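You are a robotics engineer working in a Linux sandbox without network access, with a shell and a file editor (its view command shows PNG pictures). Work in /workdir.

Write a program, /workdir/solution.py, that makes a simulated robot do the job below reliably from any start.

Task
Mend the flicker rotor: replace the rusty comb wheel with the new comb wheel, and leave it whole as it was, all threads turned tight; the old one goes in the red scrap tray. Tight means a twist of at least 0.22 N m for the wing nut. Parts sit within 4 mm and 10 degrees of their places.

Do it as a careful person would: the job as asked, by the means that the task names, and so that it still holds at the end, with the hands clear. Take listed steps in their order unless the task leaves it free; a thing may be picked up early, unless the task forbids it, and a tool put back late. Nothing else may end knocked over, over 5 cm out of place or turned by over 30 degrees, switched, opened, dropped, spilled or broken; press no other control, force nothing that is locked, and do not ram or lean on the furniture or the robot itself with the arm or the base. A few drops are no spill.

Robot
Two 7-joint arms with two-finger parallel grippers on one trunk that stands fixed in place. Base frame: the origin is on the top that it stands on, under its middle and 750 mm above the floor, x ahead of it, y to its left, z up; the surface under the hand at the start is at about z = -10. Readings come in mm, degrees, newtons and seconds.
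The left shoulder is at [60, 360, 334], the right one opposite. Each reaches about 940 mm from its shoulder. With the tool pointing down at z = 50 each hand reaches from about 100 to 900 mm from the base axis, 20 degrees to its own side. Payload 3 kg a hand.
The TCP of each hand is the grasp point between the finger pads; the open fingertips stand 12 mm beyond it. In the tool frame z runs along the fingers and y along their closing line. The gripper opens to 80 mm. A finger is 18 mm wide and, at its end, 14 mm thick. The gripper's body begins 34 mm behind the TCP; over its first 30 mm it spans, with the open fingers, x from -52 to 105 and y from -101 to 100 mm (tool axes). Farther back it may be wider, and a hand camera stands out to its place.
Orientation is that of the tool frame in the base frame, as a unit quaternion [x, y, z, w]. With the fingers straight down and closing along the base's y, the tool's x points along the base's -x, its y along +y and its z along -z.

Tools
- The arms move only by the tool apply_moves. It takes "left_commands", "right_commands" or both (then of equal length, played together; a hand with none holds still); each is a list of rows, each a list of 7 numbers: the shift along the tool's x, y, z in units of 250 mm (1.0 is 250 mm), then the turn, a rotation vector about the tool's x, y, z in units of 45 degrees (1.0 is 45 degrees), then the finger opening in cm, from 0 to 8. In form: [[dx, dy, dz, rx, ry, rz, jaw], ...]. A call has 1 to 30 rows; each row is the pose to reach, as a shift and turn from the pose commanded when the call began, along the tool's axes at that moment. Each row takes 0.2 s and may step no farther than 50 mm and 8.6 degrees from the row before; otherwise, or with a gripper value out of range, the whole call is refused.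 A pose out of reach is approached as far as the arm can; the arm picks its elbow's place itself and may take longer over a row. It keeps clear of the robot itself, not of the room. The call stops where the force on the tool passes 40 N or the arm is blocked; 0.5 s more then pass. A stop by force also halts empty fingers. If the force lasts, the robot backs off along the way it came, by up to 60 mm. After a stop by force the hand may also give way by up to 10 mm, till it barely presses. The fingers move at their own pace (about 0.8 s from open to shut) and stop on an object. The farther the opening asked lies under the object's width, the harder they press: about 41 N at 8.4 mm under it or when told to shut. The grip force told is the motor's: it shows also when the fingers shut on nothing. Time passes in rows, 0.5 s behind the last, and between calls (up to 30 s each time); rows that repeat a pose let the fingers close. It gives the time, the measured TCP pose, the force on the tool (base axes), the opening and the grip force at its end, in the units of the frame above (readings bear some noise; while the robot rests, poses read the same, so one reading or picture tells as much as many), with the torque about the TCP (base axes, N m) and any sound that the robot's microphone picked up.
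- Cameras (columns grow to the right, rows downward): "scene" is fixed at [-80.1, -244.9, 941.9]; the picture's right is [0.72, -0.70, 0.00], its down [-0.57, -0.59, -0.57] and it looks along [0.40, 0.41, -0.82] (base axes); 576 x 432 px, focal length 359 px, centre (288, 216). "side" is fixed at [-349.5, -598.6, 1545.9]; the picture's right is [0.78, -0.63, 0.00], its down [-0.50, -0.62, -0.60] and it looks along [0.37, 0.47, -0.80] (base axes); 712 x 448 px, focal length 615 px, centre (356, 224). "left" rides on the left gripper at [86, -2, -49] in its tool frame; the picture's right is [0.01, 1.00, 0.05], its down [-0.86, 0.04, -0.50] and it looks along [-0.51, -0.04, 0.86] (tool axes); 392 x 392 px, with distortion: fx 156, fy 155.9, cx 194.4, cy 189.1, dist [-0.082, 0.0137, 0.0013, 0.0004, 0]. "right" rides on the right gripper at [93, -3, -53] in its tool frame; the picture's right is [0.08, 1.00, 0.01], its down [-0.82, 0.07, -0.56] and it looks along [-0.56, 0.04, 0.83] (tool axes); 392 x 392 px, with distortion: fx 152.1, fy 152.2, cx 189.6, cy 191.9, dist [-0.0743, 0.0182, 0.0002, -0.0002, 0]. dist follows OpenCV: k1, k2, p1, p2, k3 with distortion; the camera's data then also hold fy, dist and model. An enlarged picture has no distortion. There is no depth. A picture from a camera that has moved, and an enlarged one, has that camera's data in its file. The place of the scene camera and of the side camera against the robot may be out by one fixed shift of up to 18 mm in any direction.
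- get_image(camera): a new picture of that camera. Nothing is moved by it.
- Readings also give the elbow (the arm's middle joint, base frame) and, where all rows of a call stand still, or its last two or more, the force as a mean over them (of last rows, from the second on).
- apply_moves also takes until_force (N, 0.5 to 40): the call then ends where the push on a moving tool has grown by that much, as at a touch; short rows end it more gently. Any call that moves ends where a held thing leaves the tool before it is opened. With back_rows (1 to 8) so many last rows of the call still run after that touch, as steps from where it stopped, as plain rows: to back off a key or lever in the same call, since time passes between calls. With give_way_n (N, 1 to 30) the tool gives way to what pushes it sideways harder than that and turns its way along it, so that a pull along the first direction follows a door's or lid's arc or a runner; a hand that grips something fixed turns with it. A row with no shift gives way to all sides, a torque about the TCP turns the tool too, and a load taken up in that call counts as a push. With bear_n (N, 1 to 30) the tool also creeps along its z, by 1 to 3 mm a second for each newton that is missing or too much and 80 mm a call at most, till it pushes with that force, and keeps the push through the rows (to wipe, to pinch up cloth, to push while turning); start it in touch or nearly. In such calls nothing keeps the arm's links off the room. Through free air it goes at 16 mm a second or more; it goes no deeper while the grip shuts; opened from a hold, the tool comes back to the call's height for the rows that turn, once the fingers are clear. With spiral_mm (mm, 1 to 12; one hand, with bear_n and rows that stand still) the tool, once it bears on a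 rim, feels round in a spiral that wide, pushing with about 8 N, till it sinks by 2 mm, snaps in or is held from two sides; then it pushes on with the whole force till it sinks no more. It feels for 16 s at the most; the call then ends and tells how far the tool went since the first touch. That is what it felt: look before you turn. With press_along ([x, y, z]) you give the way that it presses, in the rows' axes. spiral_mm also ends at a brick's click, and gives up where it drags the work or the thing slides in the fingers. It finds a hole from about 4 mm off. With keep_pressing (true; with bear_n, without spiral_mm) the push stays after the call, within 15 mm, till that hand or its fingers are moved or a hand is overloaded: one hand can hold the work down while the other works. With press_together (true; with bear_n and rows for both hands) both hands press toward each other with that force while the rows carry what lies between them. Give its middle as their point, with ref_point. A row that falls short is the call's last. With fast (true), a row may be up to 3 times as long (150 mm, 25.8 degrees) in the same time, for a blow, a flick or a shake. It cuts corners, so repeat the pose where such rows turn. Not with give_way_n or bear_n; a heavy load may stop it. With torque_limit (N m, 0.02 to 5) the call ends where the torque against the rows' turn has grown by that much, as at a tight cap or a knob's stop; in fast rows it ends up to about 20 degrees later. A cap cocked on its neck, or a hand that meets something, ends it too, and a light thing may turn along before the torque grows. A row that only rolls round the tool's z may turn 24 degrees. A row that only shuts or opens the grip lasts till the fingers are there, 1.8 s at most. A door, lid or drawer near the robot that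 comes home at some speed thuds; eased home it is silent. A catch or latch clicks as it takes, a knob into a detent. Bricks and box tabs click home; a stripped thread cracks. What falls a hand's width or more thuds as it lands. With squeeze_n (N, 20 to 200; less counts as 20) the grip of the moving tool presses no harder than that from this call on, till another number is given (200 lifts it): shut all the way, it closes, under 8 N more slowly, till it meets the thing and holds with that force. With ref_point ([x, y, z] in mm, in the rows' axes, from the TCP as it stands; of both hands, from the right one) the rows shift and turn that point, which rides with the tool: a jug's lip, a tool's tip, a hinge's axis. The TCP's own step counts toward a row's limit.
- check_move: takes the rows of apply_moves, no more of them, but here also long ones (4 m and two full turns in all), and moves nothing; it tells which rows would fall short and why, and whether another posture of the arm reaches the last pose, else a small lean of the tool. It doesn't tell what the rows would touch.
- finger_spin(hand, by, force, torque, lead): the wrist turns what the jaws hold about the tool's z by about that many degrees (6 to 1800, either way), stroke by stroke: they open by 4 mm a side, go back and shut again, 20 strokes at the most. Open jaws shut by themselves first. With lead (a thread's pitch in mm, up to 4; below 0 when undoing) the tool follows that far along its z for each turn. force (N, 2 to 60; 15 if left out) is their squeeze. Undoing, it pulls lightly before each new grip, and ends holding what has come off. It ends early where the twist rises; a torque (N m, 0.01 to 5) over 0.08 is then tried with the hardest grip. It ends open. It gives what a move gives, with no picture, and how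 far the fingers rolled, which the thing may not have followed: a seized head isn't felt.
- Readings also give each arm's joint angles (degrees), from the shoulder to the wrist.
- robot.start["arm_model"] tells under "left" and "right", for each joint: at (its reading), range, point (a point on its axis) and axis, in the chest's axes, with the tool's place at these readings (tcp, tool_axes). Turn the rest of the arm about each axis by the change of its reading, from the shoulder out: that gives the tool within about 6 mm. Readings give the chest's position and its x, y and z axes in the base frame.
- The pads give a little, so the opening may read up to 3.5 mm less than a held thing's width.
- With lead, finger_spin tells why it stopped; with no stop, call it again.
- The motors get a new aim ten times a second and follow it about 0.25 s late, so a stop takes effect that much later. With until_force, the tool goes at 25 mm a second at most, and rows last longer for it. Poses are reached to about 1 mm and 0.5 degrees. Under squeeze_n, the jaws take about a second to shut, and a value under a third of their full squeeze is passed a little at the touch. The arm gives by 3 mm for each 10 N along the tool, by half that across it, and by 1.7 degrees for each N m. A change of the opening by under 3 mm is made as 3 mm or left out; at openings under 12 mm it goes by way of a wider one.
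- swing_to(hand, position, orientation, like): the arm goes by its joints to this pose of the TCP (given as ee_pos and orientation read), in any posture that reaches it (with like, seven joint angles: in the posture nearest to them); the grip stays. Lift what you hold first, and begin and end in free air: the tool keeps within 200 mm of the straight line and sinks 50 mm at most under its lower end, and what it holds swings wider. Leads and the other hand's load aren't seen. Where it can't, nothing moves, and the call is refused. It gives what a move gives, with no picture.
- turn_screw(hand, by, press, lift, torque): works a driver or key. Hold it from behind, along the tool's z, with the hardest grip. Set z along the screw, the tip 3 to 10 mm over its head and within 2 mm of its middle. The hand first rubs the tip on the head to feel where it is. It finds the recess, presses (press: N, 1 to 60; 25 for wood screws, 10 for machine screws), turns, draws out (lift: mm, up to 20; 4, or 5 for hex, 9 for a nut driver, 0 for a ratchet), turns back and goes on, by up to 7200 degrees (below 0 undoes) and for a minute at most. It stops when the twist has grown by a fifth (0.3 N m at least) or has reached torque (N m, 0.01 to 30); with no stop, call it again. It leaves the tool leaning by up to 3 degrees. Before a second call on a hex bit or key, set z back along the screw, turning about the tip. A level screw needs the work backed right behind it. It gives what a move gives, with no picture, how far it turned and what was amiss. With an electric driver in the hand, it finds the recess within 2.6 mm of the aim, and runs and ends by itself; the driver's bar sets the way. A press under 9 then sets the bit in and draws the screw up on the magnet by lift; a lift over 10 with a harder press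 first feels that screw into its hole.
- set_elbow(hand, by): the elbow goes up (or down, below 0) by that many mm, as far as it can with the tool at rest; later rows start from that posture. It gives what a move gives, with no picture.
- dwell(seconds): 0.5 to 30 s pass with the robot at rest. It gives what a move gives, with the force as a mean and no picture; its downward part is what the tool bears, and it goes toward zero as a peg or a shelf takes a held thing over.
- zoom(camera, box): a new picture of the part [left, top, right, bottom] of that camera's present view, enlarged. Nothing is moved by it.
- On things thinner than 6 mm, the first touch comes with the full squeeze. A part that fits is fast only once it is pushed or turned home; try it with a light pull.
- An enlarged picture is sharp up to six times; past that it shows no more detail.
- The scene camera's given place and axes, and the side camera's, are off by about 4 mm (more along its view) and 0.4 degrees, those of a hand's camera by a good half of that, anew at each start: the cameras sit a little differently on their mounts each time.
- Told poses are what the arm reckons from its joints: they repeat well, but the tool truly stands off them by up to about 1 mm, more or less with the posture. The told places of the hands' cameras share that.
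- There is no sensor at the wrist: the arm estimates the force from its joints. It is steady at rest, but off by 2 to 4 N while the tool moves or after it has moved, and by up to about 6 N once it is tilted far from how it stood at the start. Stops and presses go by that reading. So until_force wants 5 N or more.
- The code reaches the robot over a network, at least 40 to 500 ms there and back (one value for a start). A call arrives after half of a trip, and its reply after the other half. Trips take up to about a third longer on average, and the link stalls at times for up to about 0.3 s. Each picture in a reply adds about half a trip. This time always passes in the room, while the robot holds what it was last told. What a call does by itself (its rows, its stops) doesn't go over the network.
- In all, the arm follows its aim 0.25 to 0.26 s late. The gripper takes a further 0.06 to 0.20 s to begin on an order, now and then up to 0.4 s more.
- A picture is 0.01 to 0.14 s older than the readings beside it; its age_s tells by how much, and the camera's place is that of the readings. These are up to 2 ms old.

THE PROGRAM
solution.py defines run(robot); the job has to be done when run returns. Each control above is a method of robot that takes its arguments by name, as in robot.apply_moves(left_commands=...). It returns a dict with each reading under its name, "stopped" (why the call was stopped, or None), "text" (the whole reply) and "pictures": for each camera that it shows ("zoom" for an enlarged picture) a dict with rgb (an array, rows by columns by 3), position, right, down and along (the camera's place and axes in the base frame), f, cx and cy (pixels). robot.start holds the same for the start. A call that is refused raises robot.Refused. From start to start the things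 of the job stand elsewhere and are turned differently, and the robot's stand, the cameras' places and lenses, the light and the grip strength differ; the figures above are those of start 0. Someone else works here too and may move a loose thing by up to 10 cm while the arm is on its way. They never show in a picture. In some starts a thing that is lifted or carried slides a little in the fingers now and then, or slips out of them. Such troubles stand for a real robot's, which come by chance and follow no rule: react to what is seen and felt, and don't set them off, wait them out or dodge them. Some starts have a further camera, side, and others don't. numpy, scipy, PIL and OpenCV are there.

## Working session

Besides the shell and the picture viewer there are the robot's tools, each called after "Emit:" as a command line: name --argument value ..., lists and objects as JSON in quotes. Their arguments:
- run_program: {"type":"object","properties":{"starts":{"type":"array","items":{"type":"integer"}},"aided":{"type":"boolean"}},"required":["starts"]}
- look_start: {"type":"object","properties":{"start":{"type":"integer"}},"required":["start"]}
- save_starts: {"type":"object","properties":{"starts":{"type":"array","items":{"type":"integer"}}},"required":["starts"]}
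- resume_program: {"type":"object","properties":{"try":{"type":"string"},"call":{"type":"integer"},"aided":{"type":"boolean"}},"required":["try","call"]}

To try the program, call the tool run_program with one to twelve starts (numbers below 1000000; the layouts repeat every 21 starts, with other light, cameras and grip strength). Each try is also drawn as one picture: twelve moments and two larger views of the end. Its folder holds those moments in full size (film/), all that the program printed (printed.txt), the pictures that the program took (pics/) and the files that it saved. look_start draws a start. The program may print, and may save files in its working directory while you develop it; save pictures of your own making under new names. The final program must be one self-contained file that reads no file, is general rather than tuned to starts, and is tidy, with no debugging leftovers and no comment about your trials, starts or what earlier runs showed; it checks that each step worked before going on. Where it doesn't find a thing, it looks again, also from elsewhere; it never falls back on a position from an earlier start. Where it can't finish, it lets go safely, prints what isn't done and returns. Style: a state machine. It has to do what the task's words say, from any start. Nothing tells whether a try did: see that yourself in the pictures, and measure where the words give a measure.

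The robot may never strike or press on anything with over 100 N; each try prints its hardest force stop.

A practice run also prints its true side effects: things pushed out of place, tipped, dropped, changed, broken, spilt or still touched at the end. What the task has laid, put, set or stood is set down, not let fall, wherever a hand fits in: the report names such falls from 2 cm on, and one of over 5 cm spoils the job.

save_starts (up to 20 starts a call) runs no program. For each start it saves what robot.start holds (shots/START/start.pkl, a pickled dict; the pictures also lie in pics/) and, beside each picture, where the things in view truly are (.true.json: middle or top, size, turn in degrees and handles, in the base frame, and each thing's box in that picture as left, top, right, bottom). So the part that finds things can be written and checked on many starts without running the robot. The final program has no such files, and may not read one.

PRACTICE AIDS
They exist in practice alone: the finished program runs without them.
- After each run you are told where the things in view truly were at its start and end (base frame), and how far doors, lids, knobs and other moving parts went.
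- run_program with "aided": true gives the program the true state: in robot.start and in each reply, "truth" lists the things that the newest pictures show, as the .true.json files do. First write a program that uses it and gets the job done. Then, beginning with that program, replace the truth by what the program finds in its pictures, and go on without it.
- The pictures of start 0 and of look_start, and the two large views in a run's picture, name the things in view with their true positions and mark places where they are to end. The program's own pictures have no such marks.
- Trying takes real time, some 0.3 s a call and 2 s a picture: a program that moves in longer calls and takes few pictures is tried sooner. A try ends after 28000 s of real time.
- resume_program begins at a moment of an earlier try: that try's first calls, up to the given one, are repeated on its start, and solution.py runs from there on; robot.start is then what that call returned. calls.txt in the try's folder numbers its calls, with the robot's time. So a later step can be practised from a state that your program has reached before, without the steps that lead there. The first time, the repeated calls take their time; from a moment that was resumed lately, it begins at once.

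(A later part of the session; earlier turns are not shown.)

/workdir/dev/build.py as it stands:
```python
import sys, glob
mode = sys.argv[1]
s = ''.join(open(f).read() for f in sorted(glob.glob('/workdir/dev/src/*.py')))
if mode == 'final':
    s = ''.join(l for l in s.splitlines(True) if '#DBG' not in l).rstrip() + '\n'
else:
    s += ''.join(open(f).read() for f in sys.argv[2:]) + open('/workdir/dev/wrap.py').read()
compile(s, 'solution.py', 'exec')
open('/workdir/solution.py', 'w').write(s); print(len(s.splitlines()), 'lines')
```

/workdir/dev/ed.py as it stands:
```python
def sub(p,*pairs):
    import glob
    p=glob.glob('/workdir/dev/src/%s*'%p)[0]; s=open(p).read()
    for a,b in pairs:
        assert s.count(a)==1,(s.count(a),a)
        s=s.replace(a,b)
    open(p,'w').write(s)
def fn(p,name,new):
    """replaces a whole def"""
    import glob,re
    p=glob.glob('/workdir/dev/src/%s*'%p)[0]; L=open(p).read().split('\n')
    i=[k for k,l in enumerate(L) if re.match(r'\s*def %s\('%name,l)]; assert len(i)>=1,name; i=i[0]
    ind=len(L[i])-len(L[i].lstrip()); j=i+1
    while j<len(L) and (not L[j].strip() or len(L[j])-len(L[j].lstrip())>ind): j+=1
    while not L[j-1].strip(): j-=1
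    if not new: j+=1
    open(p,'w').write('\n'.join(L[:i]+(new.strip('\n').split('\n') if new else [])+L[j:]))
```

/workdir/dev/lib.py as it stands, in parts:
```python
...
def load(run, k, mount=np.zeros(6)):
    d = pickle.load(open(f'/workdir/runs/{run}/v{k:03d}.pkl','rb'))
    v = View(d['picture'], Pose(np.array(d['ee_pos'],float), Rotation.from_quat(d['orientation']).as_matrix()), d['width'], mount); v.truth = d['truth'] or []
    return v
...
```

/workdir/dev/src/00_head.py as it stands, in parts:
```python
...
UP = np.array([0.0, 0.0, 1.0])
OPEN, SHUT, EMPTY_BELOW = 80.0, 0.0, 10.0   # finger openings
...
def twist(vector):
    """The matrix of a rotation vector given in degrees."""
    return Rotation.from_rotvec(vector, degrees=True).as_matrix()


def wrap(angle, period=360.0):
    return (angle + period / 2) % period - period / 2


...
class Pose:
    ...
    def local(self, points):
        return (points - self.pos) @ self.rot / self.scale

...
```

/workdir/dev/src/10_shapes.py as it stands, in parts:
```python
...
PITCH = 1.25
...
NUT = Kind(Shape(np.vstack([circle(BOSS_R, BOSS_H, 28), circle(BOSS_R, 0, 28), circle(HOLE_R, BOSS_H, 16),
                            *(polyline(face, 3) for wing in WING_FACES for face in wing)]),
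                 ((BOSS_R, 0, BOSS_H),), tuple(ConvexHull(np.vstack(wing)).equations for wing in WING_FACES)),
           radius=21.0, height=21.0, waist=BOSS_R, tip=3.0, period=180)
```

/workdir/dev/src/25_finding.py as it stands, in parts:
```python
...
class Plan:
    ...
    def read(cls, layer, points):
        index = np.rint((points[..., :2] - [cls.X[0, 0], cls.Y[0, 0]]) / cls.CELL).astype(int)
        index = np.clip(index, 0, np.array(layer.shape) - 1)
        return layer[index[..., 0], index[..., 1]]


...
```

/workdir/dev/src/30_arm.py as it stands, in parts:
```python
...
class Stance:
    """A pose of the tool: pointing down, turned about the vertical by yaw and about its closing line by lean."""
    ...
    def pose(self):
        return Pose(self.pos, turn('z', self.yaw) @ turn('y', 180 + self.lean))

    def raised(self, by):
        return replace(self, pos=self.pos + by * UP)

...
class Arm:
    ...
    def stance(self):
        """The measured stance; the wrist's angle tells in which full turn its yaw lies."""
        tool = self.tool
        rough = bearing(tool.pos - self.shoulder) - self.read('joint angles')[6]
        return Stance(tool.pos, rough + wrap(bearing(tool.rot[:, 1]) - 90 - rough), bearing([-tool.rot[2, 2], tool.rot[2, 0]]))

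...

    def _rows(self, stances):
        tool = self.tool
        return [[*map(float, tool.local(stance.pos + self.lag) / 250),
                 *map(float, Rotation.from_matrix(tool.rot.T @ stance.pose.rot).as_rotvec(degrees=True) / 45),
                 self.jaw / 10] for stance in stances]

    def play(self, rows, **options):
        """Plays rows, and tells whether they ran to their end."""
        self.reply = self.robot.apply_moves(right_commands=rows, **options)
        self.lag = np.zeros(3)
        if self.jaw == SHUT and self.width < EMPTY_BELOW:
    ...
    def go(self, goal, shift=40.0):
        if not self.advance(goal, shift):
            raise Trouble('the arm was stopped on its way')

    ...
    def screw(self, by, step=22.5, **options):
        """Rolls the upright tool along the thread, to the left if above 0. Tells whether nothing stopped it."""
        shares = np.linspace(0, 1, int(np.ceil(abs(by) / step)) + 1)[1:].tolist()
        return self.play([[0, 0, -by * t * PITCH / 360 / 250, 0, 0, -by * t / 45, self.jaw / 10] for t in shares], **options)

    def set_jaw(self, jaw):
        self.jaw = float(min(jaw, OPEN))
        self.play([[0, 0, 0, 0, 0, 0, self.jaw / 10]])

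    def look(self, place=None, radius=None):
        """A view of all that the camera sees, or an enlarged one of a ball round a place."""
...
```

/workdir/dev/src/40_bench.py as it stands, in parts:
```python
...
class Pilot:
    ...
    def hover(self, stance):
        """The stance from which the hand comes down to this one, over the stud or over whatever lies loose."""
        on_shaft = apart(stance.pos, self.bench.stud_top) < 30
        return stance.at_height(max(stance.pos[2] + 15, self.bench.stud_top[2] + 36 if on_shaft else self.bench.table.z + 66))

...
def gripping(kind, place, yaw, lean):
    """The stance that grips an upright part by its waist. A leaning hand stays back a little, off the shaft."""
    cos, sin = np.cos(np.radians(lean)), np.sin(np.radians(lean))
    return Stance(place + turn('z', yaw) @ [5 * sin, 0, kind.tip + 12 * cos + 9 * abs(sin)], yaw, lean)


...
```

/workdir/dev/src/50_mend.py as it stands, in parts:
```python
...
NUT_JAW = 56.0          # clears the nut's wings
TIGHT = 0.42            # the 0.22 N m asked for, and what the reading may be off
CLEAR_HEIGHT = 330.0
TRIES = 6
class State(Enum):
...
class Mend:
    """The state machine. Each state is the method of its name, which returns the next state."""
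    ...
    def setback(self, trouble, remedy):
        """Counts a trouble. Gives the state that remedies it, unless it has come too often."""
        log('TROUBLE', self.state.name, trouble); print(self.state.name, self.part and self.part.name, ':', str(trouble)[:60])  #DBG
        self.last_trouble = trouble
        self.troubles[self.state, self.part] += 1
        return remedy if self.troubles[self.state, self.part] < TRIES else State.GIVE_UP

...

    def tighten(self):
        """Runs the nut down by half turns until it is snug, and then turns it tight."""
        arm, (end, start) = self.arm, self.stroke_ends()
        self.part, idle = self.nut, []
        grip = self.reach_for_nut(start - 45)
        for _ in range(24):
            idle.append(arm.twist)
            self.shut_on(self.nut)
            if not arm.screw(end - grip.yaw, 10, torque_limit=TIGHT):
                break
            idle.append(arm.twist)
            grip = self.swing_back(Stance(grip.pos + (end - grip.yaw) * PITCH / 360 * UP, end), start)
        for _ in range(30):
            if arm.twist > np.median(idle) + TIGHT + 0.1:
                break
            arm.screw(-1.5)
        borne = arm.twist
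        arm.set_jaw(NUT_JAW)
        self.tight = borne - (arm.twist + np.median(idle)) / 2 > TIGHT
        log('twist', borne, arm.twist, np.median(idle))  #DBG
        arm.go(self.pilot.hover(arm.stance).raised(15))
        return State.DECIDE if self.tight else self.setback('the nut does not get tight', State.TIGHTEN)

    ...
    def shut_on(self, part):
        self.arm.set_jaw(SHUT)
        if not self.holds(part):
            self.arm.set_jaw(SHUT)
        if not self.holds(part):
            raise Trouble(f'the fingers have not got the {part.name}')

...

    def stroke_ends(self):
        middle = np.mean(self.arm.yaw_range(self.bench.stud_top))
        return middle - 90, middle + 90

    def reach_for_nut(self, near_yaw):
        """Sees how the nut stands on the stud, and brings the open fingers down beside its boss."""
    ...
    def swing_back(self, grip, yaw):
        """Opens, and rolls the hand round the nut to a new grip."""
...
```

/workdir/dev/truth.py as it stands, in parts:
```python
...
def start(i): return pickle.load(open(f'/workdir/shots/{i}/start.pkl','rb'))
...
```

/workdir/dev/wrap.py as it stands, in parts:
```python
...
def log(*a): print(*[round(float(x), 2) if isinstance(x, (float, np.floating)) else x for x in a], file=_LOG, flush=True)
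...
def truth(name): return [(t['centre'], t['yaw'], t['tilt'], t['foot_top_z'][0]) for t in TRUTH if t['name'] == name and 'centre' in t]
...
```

```bash
cd /workdir; L=runs/019_start1/log.txt; grep -m1 "left the tool" -B5 -A16 $L | cut -c1-230; grep -m1 "^twist" -B12 -A8 $L | cut -c1-250; grep "TROUBLE" -B3 -A6 runs/019_start17/log.txt | cut -c1-200;  grep "^twist" -B6 runs/019_start17/log.txt | cut -c1-200; tail -qn1 runs/019*/log.txt
```

```text
    242 apply 1  t 353.2 [427.4  -6.7  12.2] yaw -15.1 lean 0.3 F [-0.1 -0.9  1.7] Tz -0.14 w 25.1
    243 apply 6  t 355.1 [427.6  -8.5  62.9] yaw -14.6 lean -0.1 F [-0.1 -0.6  1.8] Tz -0.22 w 25.1
STATE DECIDE upper spacer
STATE PUT_ON upper spacer
    246 apply 3  t 357.1 [427.4  -8.7 176.4] yaw -14.6 lean -0.1 F [-1.8  1.   1.8] Tz -0.28 w 24.8
    247 apply 15  t 359.2 [396.   58.1 175.9] yaw 44.3 lean -0.1 F [ 0.2 -1.2  1.2] Tz -0.18 w 0.0 heard: thud stopped in row 8 (right hand): the held thing left the tool
TROUBLE PUT_ON the fingers are empty
STATE RECOVER upper spacer
    248 apply 1  t 360.5 [396.   58.2 175.7] yaw 44.4 lean -0.1 F [ 0.2 -1.   1.8] Tz -0.09 w 45.5
    249 apply 3 {'until_force': 25} t 361.8 [396.1  58.  191.1] yaw 44.4 lean -0.1 F [-1.2 -1.6  1.7] Tz -0.09 w 45.5
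    251 apply 1  t 363.0 [395.8  57.9 195.9] yaw 44.4 lean -0.1 F [ 0.6 -1.2  0.8] Tz -0.15 w 55.5
    252 apply 2  t 364.1 [363.7 128.7 195.7] yaw 44.3 lean 0.0 F [ 0.  -0.2  2.9] Tz -0.01 w 55.5
    253 zoom v041 {'box': [155, 108, 265, 219]}
seated [(0.16, array([-0.5, -1.7,  0. ]), -4.0)]
STATE SEARCH upper spacer
    256 apply 1  t 366.5 [363.8 128.  213.2] yaw 44.4 lean -0.1 F [-0.9 -0.2  1.5] Tz 0.08 w 79.6
    257 apply 5  t 368.2 [406.1  94.9 213.6] yaw 74.7 lean 15.3 F [-2.3 -1.8  2.4] Tz -0.01 w 79.6
    258 zoom v042 {'box': [121, 43, 304, 226]}
recognise 0.97 [449.1 -22.5  -2.6] -0.01 from [396.   58.1  -2.7]
STATE DECIDE upper spacer
STATE PICK_UP upper spacer
    261 apply 8  t 371.6 [450.2 -22.3 214. ] yaw 15.3 lean -0.1 F [-0.5 -0.6  2.1] Tz -0.14 w 45.5
    414 apply 1  t 615.8 [363.6 128.5 144.1] yaw -16.9 lean -0.0 F [-0.5 -0.5  2.3] Tz -0.06 w 15.9
    415 apply 1  t 616.7 [363.7 128.6 144.1] yaw -18.6 lean -0.0 F [-0.6 -0.5  2.1] Tz 0.01 w 15.9
    416 apply 1  t 617.6 [363.7 128.6 144.1] yaw -20.3 lean -0.0 F [-0.4  0.4 -1. ] Tz -0.1 w 15.9
    417 apply 1  t 618.5 [363.7 128.6 144.1] yaw -21.8 lean -0.0 F [-1.2 -0.1 -2. ] Tz -0.08 w 15.9
    418 apply 1  t 619.4 [363.7 128.6 144.1] yaw -23.2 lean -0.0 F [-1.4 -0.5 -1.7] Tz -0.02 w 15.9
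    419 apply 1  t 620.3 [363.7 128.6 144.1] yaw -24.6 lean -0.0 F [-0.9 -0.6 -1.7] Tz 0.1 w 15.9
    420 apply 1  t 621.2 [363.7 128.7 144.1] yaw -26.2 lean -0.1 F [-1.3 -0.5 -0.9] Tz -0.03 w 15.9
    421 apply 1  t 622.1 [363.7 128.7 144. ] yaw -27.7 lean 0.1 F [-1.1  0.4 -1. ] Tz -0.08 w 15.9
    422 apply 1  t 623.0 [363.7 128.7 144.1] yaw -29.2 lean -0.1 F [-1.2  0.7 -0.1] Tz -0.09 w 15.7
    423 apply 1  t 623.9 [363.7 128.7 144.1] yaw -30.6 lean -0.1 F [-0.7  0.8  0.3] Tz -0.25 w 15.7
    424 apply 1  t 624.8 [363.7 128.8 144.1] yaw -32.3 lean -0.1 F [-1.2  0.  -0.2] Tz -0.19 w 15.7
    425 apply 1  t 626.9 [363.6 127.8 144.2] yaw -32.3 lean -0.1 F [-1.  -0.1  2.2] Tz -0.09 w 55.6
twist -0.19 -0.09 -0.13
    426 apply 2  t 628.0 [362.5 127.9 191.5] yaw -32.3 lean -0.1 F [-0.2 -2.4  3.6] Tz -0.22 w 55.6
TROUBLE TIGHTEN the nut does not get tight
STATE TIGHTEN wing nut
    427 check right hand would fall short: row 5, 6 (row 5: the arm would meet the robot's body; short by 0.0 mm and 113.0 degrees; another posture of the arm reaches the last pose)
    428 check right hand would fall short: row 7, 8, 9, 10 (row 7: the arm would meet the robot's body; short by 0.0 mm and 98.0 degrees; another posture of the arm reaches the last po
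    429 check right hand would fall short: row 7, 8, 9, 10 (row 7: the arm would meet the robot's body; short by 0.0 mm and 117.0 degrees; another posture of the arm reaches the last p
    430 check right hand would fall short: row 8, 9, 10, 11 (row 8: the arm would meet the robot's body; short by 0.0 mm and 98.0 degrees; another posture of the arm reaches the last p
TROUBLE TIGHTEN no way leads there
recognise 0.06 [363.9 232.   -7.1] 0.0 from [369.5 238.7  -7.3]
recognise 0.03 [351.6 244.9  -7.1] 0.0 from [369.5 238.7  -7.3]
recognise 0.02 [376.8 232.7  -7.1] -0.0 from [369.5 238.7  -7.3]
TROUBLE PICK_UP the end disc is not where it was
STATE SEARCH end disc
    292 apply 4  t 346.9 [368.6 237.1 208.7] yaw 14.8 lean -0.2 F [1.5 0.2 1.5] Tz -0.01 w 80.0
    293 apply 8  t 349.1 [378.7 275.1 207.8] yaw 75.0 lean 15.3 F [-0.4  0.9  1.1] Tz 0.0 w 80.0
    294 zoom v049 {'box': [103, 53, 283, 233]}
recognise 0.74 [396.7 288.4  -7.2] 0.02 from [369.5 238.7  -7.3]
STATE DECIDE end disc
    405 apply 1  t 532.3 [238.6  98.8 134.7] yaw 154.9 lean 0.2 F [ 1.8 -0.6  0.3] Tz 0.34 w 15.8
    406 apply 1  t 533.1 [238.6  98.8 134.7] yaw 153.8 lean 0.2 F [0.6 0.2 1. ] Tz 0.42 w 15.8
    407 apply 1  t 533.8 [238.6  98.8 134.7] yaw 152.2 lean 0.2 F [ 1.  -0.2  0.8] Tz 0.34 w 15.8
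    408 apply 1  t 534.6 [238.6  98.8 134.7] yaw 150.7 lean 0.2 F [0.4 0.1 0.9] Tz 0.36 w 15.8
    409 apply 1  t 535.3 [238.6  98.8 134.7] yaw 149.1 lean 0.3 F [0.4 0.  0.6] Tz 0.52 w 15.8
    410 apply 1  t 536.5 [238.6  98.8 134.7] yaw 148.2 lean 0.3 F [ 0.1 -0.4 -0.2] Tz 0.04 w 55.9
twist 0.52 0.04 -0.07
real 523.89 cpu 27.67
real 462.56 cpu 27.51
```

```bash
cd /workdir; L=runs/019_start1/log.txt; grep -m1 "STATE TIGHTEN" -A75 $L | grep -v " w 55" | cut -c1-190 | sed 's/lean [^F]*//' | head -42; grep "^twist" -B22 runs/019_start17/log.txt | cut -c1-170 | sed 's/lean [^F]*//' | head -17
```

```text
STATE TIGHTEN wing nut
    347 apply 1  t 495.4 [362.8 127.8 195.1] yaw -26.6 F [-2.3 -1.   1.5] Tz -0.18 w 56.3
    348 apply 21  t 500.3 [363.7 127.9 195.7] yaw 140.4 F [-1.6 -2.1  2.5] Tz -0.11 w 56.3
    349 apply 1  t 501.2 [364.2 128.8 195.9] yaw 148.0 F [ 0.3 -0.7  1.8] Tz -0.06 w 56.3
    350 zoom v055 {'box': [145, 118, 275, 248]}
nut 0.77 (array([0. , 0.1, 5.1]), 153) [([364.0, 128.0, 145.0], 153.0, 0, 134.0)]
    351 apply 1  t 502.7 [363.9 129.  180.4] yaw 152.8 F [-1.3 -1.2  1.6] Tz -0.09 w 56.3
    352 apply 11 {'until_force': 6.0} t 505.6 [363.5 128.  150.4] yaw 153.2 F [-1.  -0.6  3.5] Tz -0.2 w 56.3
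    353 apply 1  t 506.9 [363.9 128.3 150.6] yaw 153.2 F [ 1.2 -0.1  3.1] Tz -0.12 w 16.2
    354 apply 14 {'torque_limit': 0.42} t 510.4 [363.8 128.3 150. ] yaw 13.4 F [-0.1  0.4  1.1] Tz -0.22 w 16.2
    355 apply 1  t 511.7 [363.8 128.3 150. ] yaw 13.4 F [0.2 0.2 1. ] Tz -0.18 w 56.3
    356 apply 8  t 514.2 [363.8 127.9 150. ] yaw 193.4 F [-0.7 -1.   2.5] Tz -0.02 w 56.3
    357 apply 1  t 515.1 [363.4 128.3 150.5] yaw 192.6 F [-0.8 -1.3  1.6] Tz 0.0 w 56.3
    358 apply 1  t 516.6 [363.4 128.2 150.4] yaw 192.7 F [-0.9 -1.6  1.5] Tz -0.06 w 16.2
    359 apply 18 {'torque_limit': 0.42} t 520.9 [364.4 128.6 149.6] yaw 12.7 F [1.6 0.5 1.5] Tz -0.18 w 16.2
    360 apply 1  t 522.2 [363.7 128.6 149.5] yaw 12.7 F [-1.7 -1.4  1.7] Tz -0.08 w 56.3
    361 apply 8  t 524.5 [364.4 128.6 150.2] yaw 193.2 F [-1.7 -1.2  2.2] Tz -0.3 w 56.3
    362 apply 1  t 525.4 [363.6 128.3 149.2] yaw 193.0 F [-1.9 -0.9  1.7] Tz -0.13 w 56.3
    363 apply 1  t 526.9 [363.4 128.4 149.2] yaw 193.1 F [-2.  -0.8  1.8] Tz -0.12 w 16.2
    364 apply 18 {'torque_limit': 0.42} t 531.2 [364.6 128.4 148.3] yaw 12.5 F [3.3 0.6 2.1] Tz -0.11 w 16.2
    365 apply 1  t 532.9 [364.6 128.3 148.2] yaw 12.3 F [-0.9  0.1  2.2] Tz -0.13 w 56.3
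    366 apply 8  t 535.2 [362.4 128.9 150.1] yaw 193.2 F [-1.4 -0.1  1.6] Tz -0.15 w 56.3
    367 apply 1  t 536.1 [364.6 127.3 147.5] yaw 192.7 F [-2.5 -0.3  2.6] Tz -0.09 w 56.3
    368 apply 1  t 537.5 [364.2 128.5 147.8] yaw 192.9 F [-2.1  3.6  2.2] Tz -0.2 w 16.2
    369 apply 18 {'torque_limit': 0.42} t 541.8 [363.5 128.3 147.3] yaw 12.6 F [-1.   4.   2.8] Tz -0.14 w 16.2
    370 apply 1  t 543.1 [364.1 127.6 147.2] yaw 12.6 F [-0.3 -1.4  2.5] Tz -0.11 w 56.3
    371 apply 8  t 545.4 [364.  128.  147.9] yaw 193.1 F [-1.6 -0.1  2.1] Tz -0.24 w 56.3
    372 apply 1  t 546.3 [364.3 127.8 147.8] yaw 192.6 F [-1.3 -1.3  1.4] Tz -0.18 w 56.3
    373 apply 1  t 547.6 [364.1 128.5 147.9] yaw 192.6 F [-0.8  0.9  1.9] Tz -0.22 w 16.2
    374 apply 18 {'torque_limit': 0.42} t 552.7 [363.7 128.2 147.2] yaw 13.0 F [-1.1 -0.3  1. ] Tz -0.24 w 16.2
    375 apply 1  t 554.0 [364.3 127.3 147.2] yaw 13.0 F [-0.4  0.3  1.1] Tz -0.19 w 56.3
    376 apply 8  t 556.3 [363.7 127.9 148.4] yaw 193.4 F [-3.7 -1.8  1.5] Tz -0.16 w 56.3
    377 apply 1  t 557.2 [363.7 128.1 147. ] yaw 192.5 F [-2.9 -0.2  2.3] Tz -0.09 w 56.3
    378 apply 1  t 558.5 [363.7 128.4 147.1] yaw 192.5 F [-2.8  1.1  2.4] Tz -0.11 w 16.2
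    379 apply 18 {'torque_limit': 0.42} t 562.8 [364.2 128.6 146.4] yaw 12.5 F [-0.4 -1.7  0.6] Tz -0.17 w 16.2
    380 apply 1  t 564.1 [364.3 128.6 146.4] yaw 12.5 F [-0.2 -2.   0.6] Tz -0.13 w 56.3
    381 apply 8  t 566.4 [364.1 128.1 146.7] yaw 192.7 F [-1.  -1.5  1.5] Tz -0.21 w 56.3
    382 apply 1  t 567.3 [363.9 128.7 146.7] yaw 192.7 F [ 0.  -0.8  1.9] Tz -0.04 w 56.3
    383 apply 1  t 568.8 [364.  128.5 146.8] yaw 192.7 F [-0.2 -1.6  2. ] Tz -0.04 w 16.2
    384 apply 18 {'torque_limit': 0.42} t 573.1 [363.9 128.5 146.1] yaw 12.6 F [-0.7 -1.1  4. ] Tz -0.13 w 16.2
    385 apply 1  t 574.6 [363.9 128.5 146. ] yaw 12.6 F [-0.5 -1.2  3.9] Tz -0.14 w 56.3
    386 apply 8  t 576.9 [363.3 129.2 147. ] yaw 193.6 F [-1.4 -0.1  2.6] Tz -0.17 w 56.3
    389 apply 1  t 504.4 [238.9  98.6 135.1] yaw 203.4 F [-0.5  0.1  0.2] Tz -0.06 w 55.9
    390 apply 1  t 505.5 [238.8  98.9 135.2] yaw 203.4 F [-1.1  2.3  0.7] Tz -0.06 w 15.8
    391 apply 18 {'torque_limit': 0.42} t 509.7 [239.   99.  134.7] yaw 23.5 F [-0.6  0.   1.1] Tz 0.01 w 14.9
    392 apply 1  t 510.8 [239.   99.  134.6] yaw 23.5 F [-0.8  0.4  0.9] Tz -0.04 w 55.9
    393 apply 8  t 513.0 [238.8  98.8 135.3] yaw 203.9 F [ 0.2 -0.6  1.3] Tz -0.07 w 55.9
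    394 apply 1  t 513.7 [238.8  98.9 135.3] yaw 203.4 F [ 0.6 -0.2  1.1] Tz -0.09 w 55.9
    395 apply 1  t 515.0 [238.6  98.8 135.4] yaw 203.4 F [ 0.2 -0.5  0.9] Tz -0.1 w 14.9
    396 apply 18 {'torque_limit': 0.42} t 521.7 [238.4  98.7 134.7] yaw 23.7 F [ 0.1 -1.8  1.8] Tz 0.09 w 14.9
    397 apply 1  t 522.9 [238.4  98.7 134.7] yaw 23.4 F [ 0.2 -0.6  1.2] Tz -0.14 w 56.1
    398 apply 8  t 525.0 [238.4  99.  134.8] yaw 203.7 F [-0.2 -0.1  0.7] Tz -0.08 w 56.1
    399 apply 1  t 525.8 [238.6  98.9 134.9] yaw 203.3 F [ 2.1  0.9 -0.4] Tz -0.1 w 56.1
    400 apply 1  t 527.1 [238.7  98.8 134.8] yaw 203.4 F [1.7 0.8 0.1] Tz -0.07 w 14.9
    401 apply 18 {'torque_limit': 0.42} t 529.3 [238.9  98.7 134.7] yaw 160.4 F [ 0.6 -1.3  1.5] Tz -0.01 w 15.3 stopped in row 5 (right hand): the torque grew b
    402 apply 1  t 530.1 [238.8  98.8 134.7] yaw 159.3 F [1.6 0.7 1. ] Tz 0.28 w 15.3
    403 apply 1  t 530.8 [238.7  98.8 134.7] yaw 158.1 F [2.3 0.3 1.4] Tz 0.4 w 15.5
    404 apply 1  t 531.6 [238.6  98.8 134.7] yaw 156.6 F [ 0.7  1.5 -0.1] Tz 0.37 w 15.8
    405 apply 1  t 532.3 [238.6  98.8 134.7] yaw 154.9 F [ 1.8 -0.6  0.3] Tz 0.34 w 15.8
```

```bash
cd /workdir; L=runs/019_start1/log.txt; grep -m1 "^    389 " -A25 $L | cut -c1-190 | sed 's/lean [^F]*//; s/apply//; s/\[3[^]]* \(1[0-9.]*\) *\]/\1/'; grep -m1 "^    431" -B2 -A3 $L | cut -c1-200; python3 - <<'E'
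import pickle
d=pickle.load(open('/workdir/shots/1/start.pkl','rb')); m=d['arm_model']['right']; print({k:m[k] for k in ('range','at')})
E
```

```text
    389  18 {'torque_limit': 0.42} t 584.2 145.7 yaw 12.2 F [-1.6  3.3  2. ] Tz -0.04 w 16.2
    390  1  t 585.9 145.6 yaw 12.0 F [-0.4 -0.5  1.8] Tz 0.0 w 56.3
    391  8  t 588.2 146.3 yaw 192.7 F [-1.8  0.9  3.2] Tz -0.31 w 56.3
    392  1  t 589.1 145.4 yaw 192.9 F [-1.4  0.2  3. ] Tz -0.21 w 56.3
    393  1  t 590.6 145.5 yaw 192.7 F [-1.4 -0.1  3. ] Tz -0.21 w 16.2
    394  18 {'torque_limit': 0.42} t 596.2 144.6 yaw 12.6 F [-0.4 -1.   3.4] Tz 0.17 w 15.3 stopped in row 18 (right hand): the torque grew by the amount asked
    395  1  t 597.2 144.6 yaw 11.3 F [-0.8 -0.6  2.9] Tz 0.1 w 15.3
    396  1  t 598.1 144.6 yaw 9.9 F [-0.3 -0.3  3.1] Tz 0.02 w 15.3
    397  1  t 599.0 144.6 yaw 8.4 F [0.  0.8 2.7] Tz -0.11 w 15.3
    398  1  t 599.9 144.5 yaw 7.0 F [0.5 0.6 2.3] Tz -0.1 w 15.3
    399  1  t 600.8 144.5 yaw 5.4 F [ 0.5 -0.3  3.2] Tz -0.05 w 15.3
    400  1  t 601.7 144.5 yaw 4.0 F [-0.1  0.   2.6] Tz -0.11 w 15.3
    401  1  t 602.6 144.5 yaw 2.4 F [-0.1  0.   2.2] Tz -0.13 w 15.3
    402  1  t 603.5 144.5 yaw 0.9 F [-0.9  1.   2.5] Tz -0.17 w 15.3
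    403  1  t 604.4 144.3 yaw -0.5 F [-0.2  0.5  2.5] Tz -0.15 w 15.3
    404  1  t 605.3 144.3 yaw -2.1 F [-0.3 -1.3  2.5] Tz -0.08 w 15.3
    405  1  t 606.2 144.1 yaw -3.6 F [ 0.  -0.4  1.8] Tz -0.17 w 15.5
    406  1  t 607.1 144.1 yaw -5.0 F [-0.7  0.2  2.4] Tz -0.12 w 15.3
    407  1  t 608.0 144.1 yaw -6.5 F [-0.9 -0.3  3.1] Tz -0.04 w 15.3
    408  1  t 608.9 144.1 yaw -8.0 F [-0.4 -0.2  2.6] Tz -0.18 w 15.3
    409  1  t 610.5 144.1 yaw -9.5 F [-0.9 -1.8  2. ] Tz -0.2 w 15.9
    410  1  t 611.5 144.1 yaw -11.0 F [ 0.5 -0.4  2.6] Tz 0.03 w 15.9
    411  1  t 612.4 144.1 yaw -12.7 F [ 0.2 -1.   2.6] Tz -0.01 w 15.9
    412  1  t 613.3 144.1 yaw -14.1 F [-0.3  0.1  1.6] Tz -0.11 w 15.9
    413  1  t 614.9 144.1 yaw -15.5 F [-0.6 -0.5  2.7] Tz -0.09 w 15.9
    414  1  t 615.8 144.1 yaw -16.9 F [-0.5 -0.5  2.3] Tz -0.06 w 15.9
TROUBLE TIGHTEN no way leads there
STATE RECOVER wing nut
    431 apply 1  t 629.9 [362.8 128.1 191.4] yaw -32.3 lean -0.1 F [ 0.  -2.3  3.9] Tz -0.24 w 55.6
    432 apply 3 {'until_force': 25} t 631.2 [363.1 128.3 206.7] yaw -32.3 lean -0.1 F [ 0.2 -0.3  1.4] Tz -0.14 w 55.6
STATE DECIDE wing nut
STATE TIGHTEN wing nut
{'range': [[-164.0, 164.0], [-99.0, 99.0], [-164.0, 164.0], [6.0, 174.0], [-164.0, 164.0], [-33.0, 179.0], [-209.0, 119.0]], 'at': [26.58, 13.76, 4.35, 94.7, -1.09, 71.6, 31.11]}
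```

```bash
cd /workdir/dev; cat > x2.py <<'E'

def _decide(self):
    arm = self.arm; self.part = self.nut
    start, end = self.stroke_ends()
    grip = self.reach_for_nut(start + 45)
    def show():
        arm.look(self.nut.seat.pos, 40)
        t = truth('wing nut')[0]
        log('X hand %.0f nut %.0f askew %.0f Tz %.2f Fz %.1f w %.1f z %.1f' % (arm.stance.yaw, t[1], wrap(t[1]-arm.stance.yaw, 180), arm.twist, arm.read('ft_force')[2], arm.width, arm.stance.pos[2]), t[3], arm.reply['right_finger_force'], arm.reply['stopped'] and 'STOP')
    self.shut_on(self.nut); show()
    for k in range(4): arm.screw(3); show()
    arm.screw(end - arm.stance.yaw); show()
    grip = Stance(grip.pos + (end - grip.yaw) * PITCH / 360 * UP, end)
    for s in range(4):
        for k in range(12):
            ok = arm.screw(-15, 7.5); show()
            if arm.twist > 0.45 or arm.width > 17.5: 
                arm.set_jaw(NUT_JAW); show(); return State.DONE
        grip = self.swing_back(Stance(grip.pos - PITCH / 2 * UP, start), end)
        arm.set_jaw(SHUT); show()
    return State.DONE
Mend.decide = _decide
E
python3 build.py dev x2.py
```

```text
1553 lines
```

Emit:
run_program --starts '[1]' --aided true

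```text
start 1: the program ran to its end; ended at 127 s after 131 calls; force stops 0; side effects: the hand isn't clear of rotor nut; picture: runs/020_start1/film.png
truly, at the start (base frame, mm): comb wheel middle [364.0, 128.0, 62.0], turned -96.0 degrees; comb wheel middle [385.0, 320.0, 5.0], turned -135.0 degrees; comb wheel middle [364.0, 128.0, 116.0], turned -96.0 degrees; end disc middle [364.0, 128.0, 127.0], turned -96.0 degrees; wing nut middle [364.0, 128.0, 140.0], turned 108.0 degrees; rusty comb wheel middle [364.0, 128.0, 89.0], turned -96.0 degrees; red scrap tray inside top [259.0, -215.0, 1.0], turned -93.0 degrees; leaflet middle [625.0, 108.0, 129.0], turned -95.0 degrees
truly, at the end (base frame, mm): comb wheel middle [364.0, 128.0, 62.0], turned -98.0 degrees; brass spacer middle [364.0, 128.0, 75.0], turned -99.0 degrees; comb wheel middle [385.0, 320.0, 5.0], turned -135.0 degrees; brass spacer middle [364.0, 128.0, 102.0], turned -101.0 degrees; comb wheel middle [364.0, 128.0, 115.0], turned -102.0 degrees; end disc middle [364.0, 128.0, 126.0], turned -106.0 degrees; wing nut middle [364.0, 128.0, 139.0], turned 144.0 degrees; rusty comb wheel middle [364.0, 128.0, 89.0], turned -100.0 degrees; red scrap tray inside top [259.0, -215.0, 1.0], turned -93.0 degrees; leaflet middle [625.0, 108.0, 129.0], turned -95.0 degrees; red scrap tray middle [259.0, -215.0, 12.0], turned -93.0 degrees
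```

```bash
cd /workdir; grep "^X" runs/020_start1/log.txt | sed 's/ None//'
```

```text
X hand 107 nut 108 askew 1 Tz 0.00 Fz 3.2 w 16.2 z 144.9 130.0 34.9
X hand 110 nut 111 askew 1 Tz -0.07 Fz 3.2 w 16.2 z 145.0 130.0 34.6
X hand 113 nut 114 askew 1 Tz -0.11 Fz 2.6 w 16.2 z 145.0 130.0 35.1
X hand 116 nut 117 askew 1 Tz 0.11 Fz 1.9 w 16.2 z 145.0 130.0 34.9
X hand 119 nut 120 askew 1 Tz -0.06 Fz 1.7 w 16.2 z 145.0 130.0 34.2
X hand 193 nut -166 askew 1 Tz 0.02 Fz 3.5 w 16.2 z 145.3 130.0 35.2
X hand 178 nut 179 askew 1 Tz 0.00 Fz 2.7 w 16.2 z 145.2 130.0 35.2
X hand 163 nut 164 askew 1 Tz 0.02 Fz 2.5 w 16.2 z 145.2 130.0 34.7
X hand 148 nut 149 askew 1 Tz 0.23 Fz 2.4 w 16.2 z 145.1 130.0 35.2
X hand 133 nut 134 askew 1 Tz -0.02 Fz 2.8 w 16.2 z 145.1 130.0 35.6
X hand 118 nut 119 askew 1 Tz 0.02 Fz 1.6 w 16.2 z 145.0 130.0 35.4
X hand 103 nut 104 askew 1 Tz -0.15 Fz 3.1 w 16.2 z 144.9 130.0 35.3
X hand 88 nut 89 askew 1 Tz -0.06 Fz 1.5 w 16.2 z 144.9 130.0 34.9
X hand 73 nut 74 askew 1 Tz -0.16 Fz 1.6 w 16.2 z 144.8 130.0 35.1
X hand 58 nut 59 askew 1 Tz 0.02 Fz 4.3 w 16.2 z 144.8 129.0 35.3
X hand 43 nut 44 askew 1 Tz 0.02 Fz 5.7 w 16.2 z 144.7 129.0 34.6
X hand 28 nut 29 askew 1 Tz -0.05 Fz 4.1 w 16.2 z 144.7 129.0 35.2
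X hand 13 nut 14 askew 1 Tz -0.03 Fz 5.0 w 16.2 z 144.6 129.0 35.1
X hand 193 nut 14 askew 1 Tz -0.24 Fz 1.8 w 16.2 z 145.1 129.0 34.8
X hand 178 nut -1 askew 1 Tz -0.14 Fz 2.0 w 16.2 z 145.1 129.0 34.9
X hand 163 nut -16 askew 1 Tz -0.02 Fz 1.1 w 16.2 z 145.0 129.0 34.9
X hand 148 nut -30 askew 2 Tz 0.02 Fz 3.0 w 16.2 z 145.0 129.0 34.6
X hand 132 nut -33 askew 15 Tz -0.21 Fz 1.9 w 15.9 z 144.9 129.0 34.9
X hand 118 nut -41 askew 21 Tz -0.08 Fz 2.6 w 15.3 z 144.8 129.0 35.1
X hand 103 nut -56 askew 21 Tz -0.10 Fz 1.5 w 15.3 z 144.8 129.0 35.0
X hand 88 nut -71 askew 21 Tz -0.02 Fz 1.8 w 15.3 z 144.7 129.0 35.0
X hand 73 nut -85 askew 22 Tz 0.07 Fz 2.0 w 15.3 z 144.7 129.0 34.7
X hand 58 nut -100 askew 22 Tz 0.01 Fz 1.7 w 15.3 z 144.7 129.0 35.1
X hand 43 nut -115 askew 22 Tz -0.01 Fz 4.4 w 15.3 z 144.7 129.0 35.0
X hand 28 nut -130 askew 22 Tz 0.13 Fz 5.1 w 15.3 z 144.6 129.0 35.0
X hand 13 nut -144 askew 23 Tz 0.27 Fz 5.9 w 15.3 z 144.6 129.0 34.9
X hand 193 nut -144 askew 23 Tz -0.10 Fz 1.8 w 15.3 z 144.4 129.0 34.8
X hand 178 nut -159 askew 23 Tz 0.09 Fz 2.5 w 15.3 z 144.3 129.0 34.7
X hand 163 nut -173 askew 24 Tz 0.15 Fz 0.8 w 15.3 z 144.2 129.0 35.3
X hand 148 nut 173 askew 25 Tz 0.12 Fz 2.0 w 15.3 z 144.2 129.0 35.1
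X hand 133 nut 158 askew 25 Tz 0.11 Fz 3.9 w 15.3 z 144.1 129.0 35.1
X hand 119 nut 144 askew 25 Tz 0.23 Fz 2.2 w 15.3 z 144.1 129.0 34.8
X hand 106 nut 144 askew 38 Tz 1.50 Fz 3.0 w 17.7 z 144.1 129.0 34.7
X hand 103 nut 144 askew 41 Tz -0.25 Fz 2.0 w 55.6 z 144.0 129.0 0.0
```

```bash
cd /workdir/dev; python3 - <<'E'
from ed import *
sub('50',("TIGHT = 0.42            # the 0.22 N m asked for, and what the reading may be off\n",
"SNUG = 0.45             # the twist from which the nut is turned by small steps\nTIGHT = 0.75            # the 0.22 N m asked for, the drag on the disc, and what the reading may be off\n"),
("""    def stroke_ends(self):""","""    def turn_home(self, end, step, idle):
        \"\"\"Turns the gripped nut to the right as far as the yaw `end`. Tells whether it came to bear the full twist.\"\"\"
        arm = self.arm
        for _ in range(8):
            rest = arm.stance.yaw - end
            if rest > 3 and not arm.screw(-min(rest, 30 * step), step, torque_limit=SNUG):
                for _ in range(25):
                    arm.screw(-1)
                    if arm.twist - idle > TIGHT:
                        return True
        return False

    def stroke_ends(self):"""))
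fn('50','tighten','''
    def tighten(self):
        """Runs the nut down by half turns, the last ones slowly, until it bears the full twist."""
        arm, (end, start) = self.arm, self.stroke_ends()
        self.part, idle = self.nut, []
        grip = self.reach_for_nut(start - 45)
        seated = gripping(NUT, self.nut.seat.pos, 0, 0).pos[2]
        for _ in range(24):
            idle.append(arm.twist)
            self.shut_on(self.nut)
            grip = Stance(grip.pos + (end - grip.yaw) * PITCH / 360 * UP, end)
            self.tight = self.turn_home(end, 15 if grip.pos[2] > seated + 0.3 else 3, np.median(idle))
            if self.tight or grip.pos[2] < seated - 3:
                break
            grip = self.swing_back(grip, arm.stance.yaw + 180)
        log('twist', arm.twist, np.median(idle), grip.pos[2] - seated)  #DBG
        arm.set_jaw(NUT_JAW)
        arm.go(self.pilot.hover(arm.stance).raised(15))
        return State.DECIDE if self.tight else self.setback('the nut does not get tight', State.TIGHTEN)
''')
fn('30','_rows','''
    def _rows(self, stances):
        tool, rows, last = self.tool, [], np.zeros(3)
        for stance in stances:
            short = Rotation.from_matrix(tool.rot.T @ stance.pose.rot).as_rotvec(degrees=True)
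            other_way_round = short * (1 - 360 / max(np.linalg.norm(short), 1))
            last = min(short, other_way_round, key=lambda vector: np.linalg.norm(vector - last))
            rows.append([*map(float, tool.local(stance.pos + self.lag) / 250), *map(float, last / 45), self.jaw / 10])
        return rows
''')
E
python3 build.py dev
```

```text
1543 lines
```

Emit:
run_program --starts '[0,3,4,8]' --aided true

```text
start 0: the program ran to its end; ended at 668 s after 411 calls; force stops 0; side effects: none; picture: runs/021_start0/film.png
truly, at the start (base frame, mm): comb wheel middle [299.0, 188.0, 55.0], turned -87.0 degrees; comb wheel middle [331.0, 344.0, -2.0], turned 99.0 degrees; comb wheel middle [299.0, 188.0, 109.0], turned -87.0 degrees; end disc middle [299.0, 188.0, 119.0], turned -87.0 degrees; wing nut middle [299.0, 188.0, 134.0], turned 78.0 degrees; rusty comb wheel middle [299.0, 188.0, 82.0], turned -87.0 degrees; red scrap tray inside top [197.0, -105.0, -5.0], turned -113.0 degrees; leaflet middle [553.0, 273.0, 117.0], turned -83.0 degrees; flicker case middle [571.0, 692.0, 98.0], turned -98.0 degrees
truly, at the end (base frame, mm): comb wheel middle [299.0, 188.0, 55.0], turned -89.0 degrees; comb wheel middle [299.0, 188.0, 82.0], turned 89.0 degrees; comb wheel middle [299.0, 188.0, 108.0], turned -94.0 degrees; end disc middle [299.0, 187.0, 119.0], turned -110.0 degrees; wing nut middle [299.0, 188.0, 132.0], turned -91.0 degrees; rusty comb wheel middle [196.0, -103.0, 2.0], turned -87.0 degrees; red scrap tray inside top [197.0, -105.0, -5.0], turned -113.0 degrees; red scrap tray middle [197.0, -105.0, 7.0], turned -113.0 degrees
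The rotor is mended and the rusty wheel lies in the scrap tray.

start 3: the program ran to its end; ended at 689 s after 411 calls; force stops 0; side effects: none; picture: runs/021_start3/film.png
truly, at the start (base frame, mm): comb wheel middle [227.0, 55.0, 54.0], turned -95.0 degrees; comb wheel middle [186.0, 197.0, -2.0], turned 11.0 degrees; comb wheel middle [227.0, 55.0, 107.0], turned -95.0 degrees; end disc middle [227.0, 55.0, 117.0], turned -95.0 degrees; wing nut middle [227.0, 55.0, 131.0], turned -95.0 degrees; rusty comb wheel middle [227.0, 55.0, 81.0], turned -95.0 degrees; red scrap tray inside top [294.0, -257.0, -6.0], turned -82.0 degrees; leaflet middle [527.0, 88.0, 126.0], turned -95.0 degrees; red scrap tray middle [294.0, -257.0, 4.0], turned -82.0 degrees; flicker case middle [526.0, 518.0, 89.0], turned -59.0 degrees
truly, at the end (base frame, mm): comb wheel middle [227.0, 55.0, 54.0], turned -96.0 degrees; comb wheel middle [227.0, 55.0, 81.0], turned 81.0 degrees; comb wheel middle [227.0, 55.0, 107.0], turned -101.0 degrees; end disc middle [226.0, 55.0, 117.0], turned -134.0 degrees; wing nut middle [227.0, 55.0, 130.0], turned -130.0 degrees; rusty comb wheel middle [292.0, -256.0, 2.0], turned -140.0 degrees; red scrap tray inside top [294.0, -257.0, -6.0], turned -82.0 degrees; red scrap tray middle [294.0, -257.0, 4.0], turned -82.0 degrees
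The rotor is mended and the rusty wheel lies in the scrap tray.

start 4: the program ran to its end; ended at 830 s after 812 calls; force stops 0; side effects: none; picture: runs/021_start4/film.png
truly, at the start (base frame, mm): comb wheel middle [354.0, 39.0, 67.0], turned -98.0 degrees; comb wheel middle [189.0, 219.0, 7.0], turned 62.0 degrees; brass spacer middle [354.0, 39.0, 109.0], turned -98.0 degrees; comb wheel middle [354.0, 39.0, 123.0], turned -98.0 degrees; end disc middle [354.0, 39.0, 134.0], turned -98.0 degrees; wing nut middle [354.0, 39.0, 148.0], turned 98.0 degrees; rusty comb wheel middle [354.0, 39.0, 95.0], turned -98.0 degrees; red scrap tray inside top [218.0, -228.0, 3.0], turned -105.0 degrees; flicker case middle [706.0, 492.0, 107.0], turned -41.0 degrees; leaflet middle [538.0, 45.0, 127.0], turned -92.0 degrees
truly, at the end (base frame, mm): comb wheel middle [354.0, 39.0, 67.0], turned -100.0 degrees; comb wheel middle [354.0, 39.0, 94.0], turned 77.0 degrees; brass spacer middle [354.0, 38.0, 108.0], turned -104.0 degrees; comb wheel middle [354.0, 39.0, 122.0], turned -104.0 degrees; end disc middle [353.0, 40.0, 133.0], turned -130.0 degrees; wing nut middle [354.0, 39.0, 147.0], turned 173.0 degrees; rusty comb wheel middle [220.0, -227.0, 11.0], turned -68.0 degrees; red scrap tray inside top [218.0, -228.0, 3.0], turned -105.0 degrees; red scrap tray middle [218.0, -228.0, 13.0], turned -105.0 degrees
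PICK_UP new wheel : the arm fell short
PICK_UP new wheel : the arm was stopped on its way
PICK_UP top wheel : the top wheel is not where it was
The rotor is mended and the rusty wheel lies in the scrap tray.

start 8: the program ran to its end; ended at 696 s after 484 calls; force stops 0; side effects: none; picture: runs/021_start8/film.png
truly, at the start (base frame, mm): comb wheel middle [341.0, 170.0, 54.0], turned -95.0 degrees; comb wheel middle [224.0, 179.0, -2.0], turned 103.0 degrees; comb wheel middle [341.0, 170.0, 106.0], turned -95.0 degrees; end disc middle [341.0, 170.0, 116.0], turned -95.0 degrees; wing nut middle [341.0, 170.0, 129.0], turned -95.0 degrees; rusty comb wheel middle [341.0, 170.0, 80.0], turned -95.0 degrees; red scrap tray inside top [311.0, -169.0, -6.0], turned -129.0 degrees; leaflet middle [547.0, 186.0, 130.0], turned -101.0 degrees
truly, at the end (base frame, mm): comb wheel middle [341.0, 170.0, 54.0], turned -96.0 degrees; comb wheel middle [341.0, 170.0, 80.0], turned 81.0 degrees; comb wheel middle [341.0, 170.0, 105.0], turned -102.0 degrees; end disc middle [341.0, 170.0, 115.0], turned -126.0 degrees; wing nut middle [341.0, 170.0, 129.0], turned 168.0 degrees; rusty comb wheel middle [312.0, -171.0, 2.0], turned -91.0 degrees; red scrap tray inside top [311.0, -169.0, -6.0], turned -129.0 degrees; red scrap tray middle [311.0, -169.0, 5.0], turned -129.0 degrees
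PARK upper spacer : the fingers are empty
The rotor is mended and the rusty wheel lies in the scrap tray.
```

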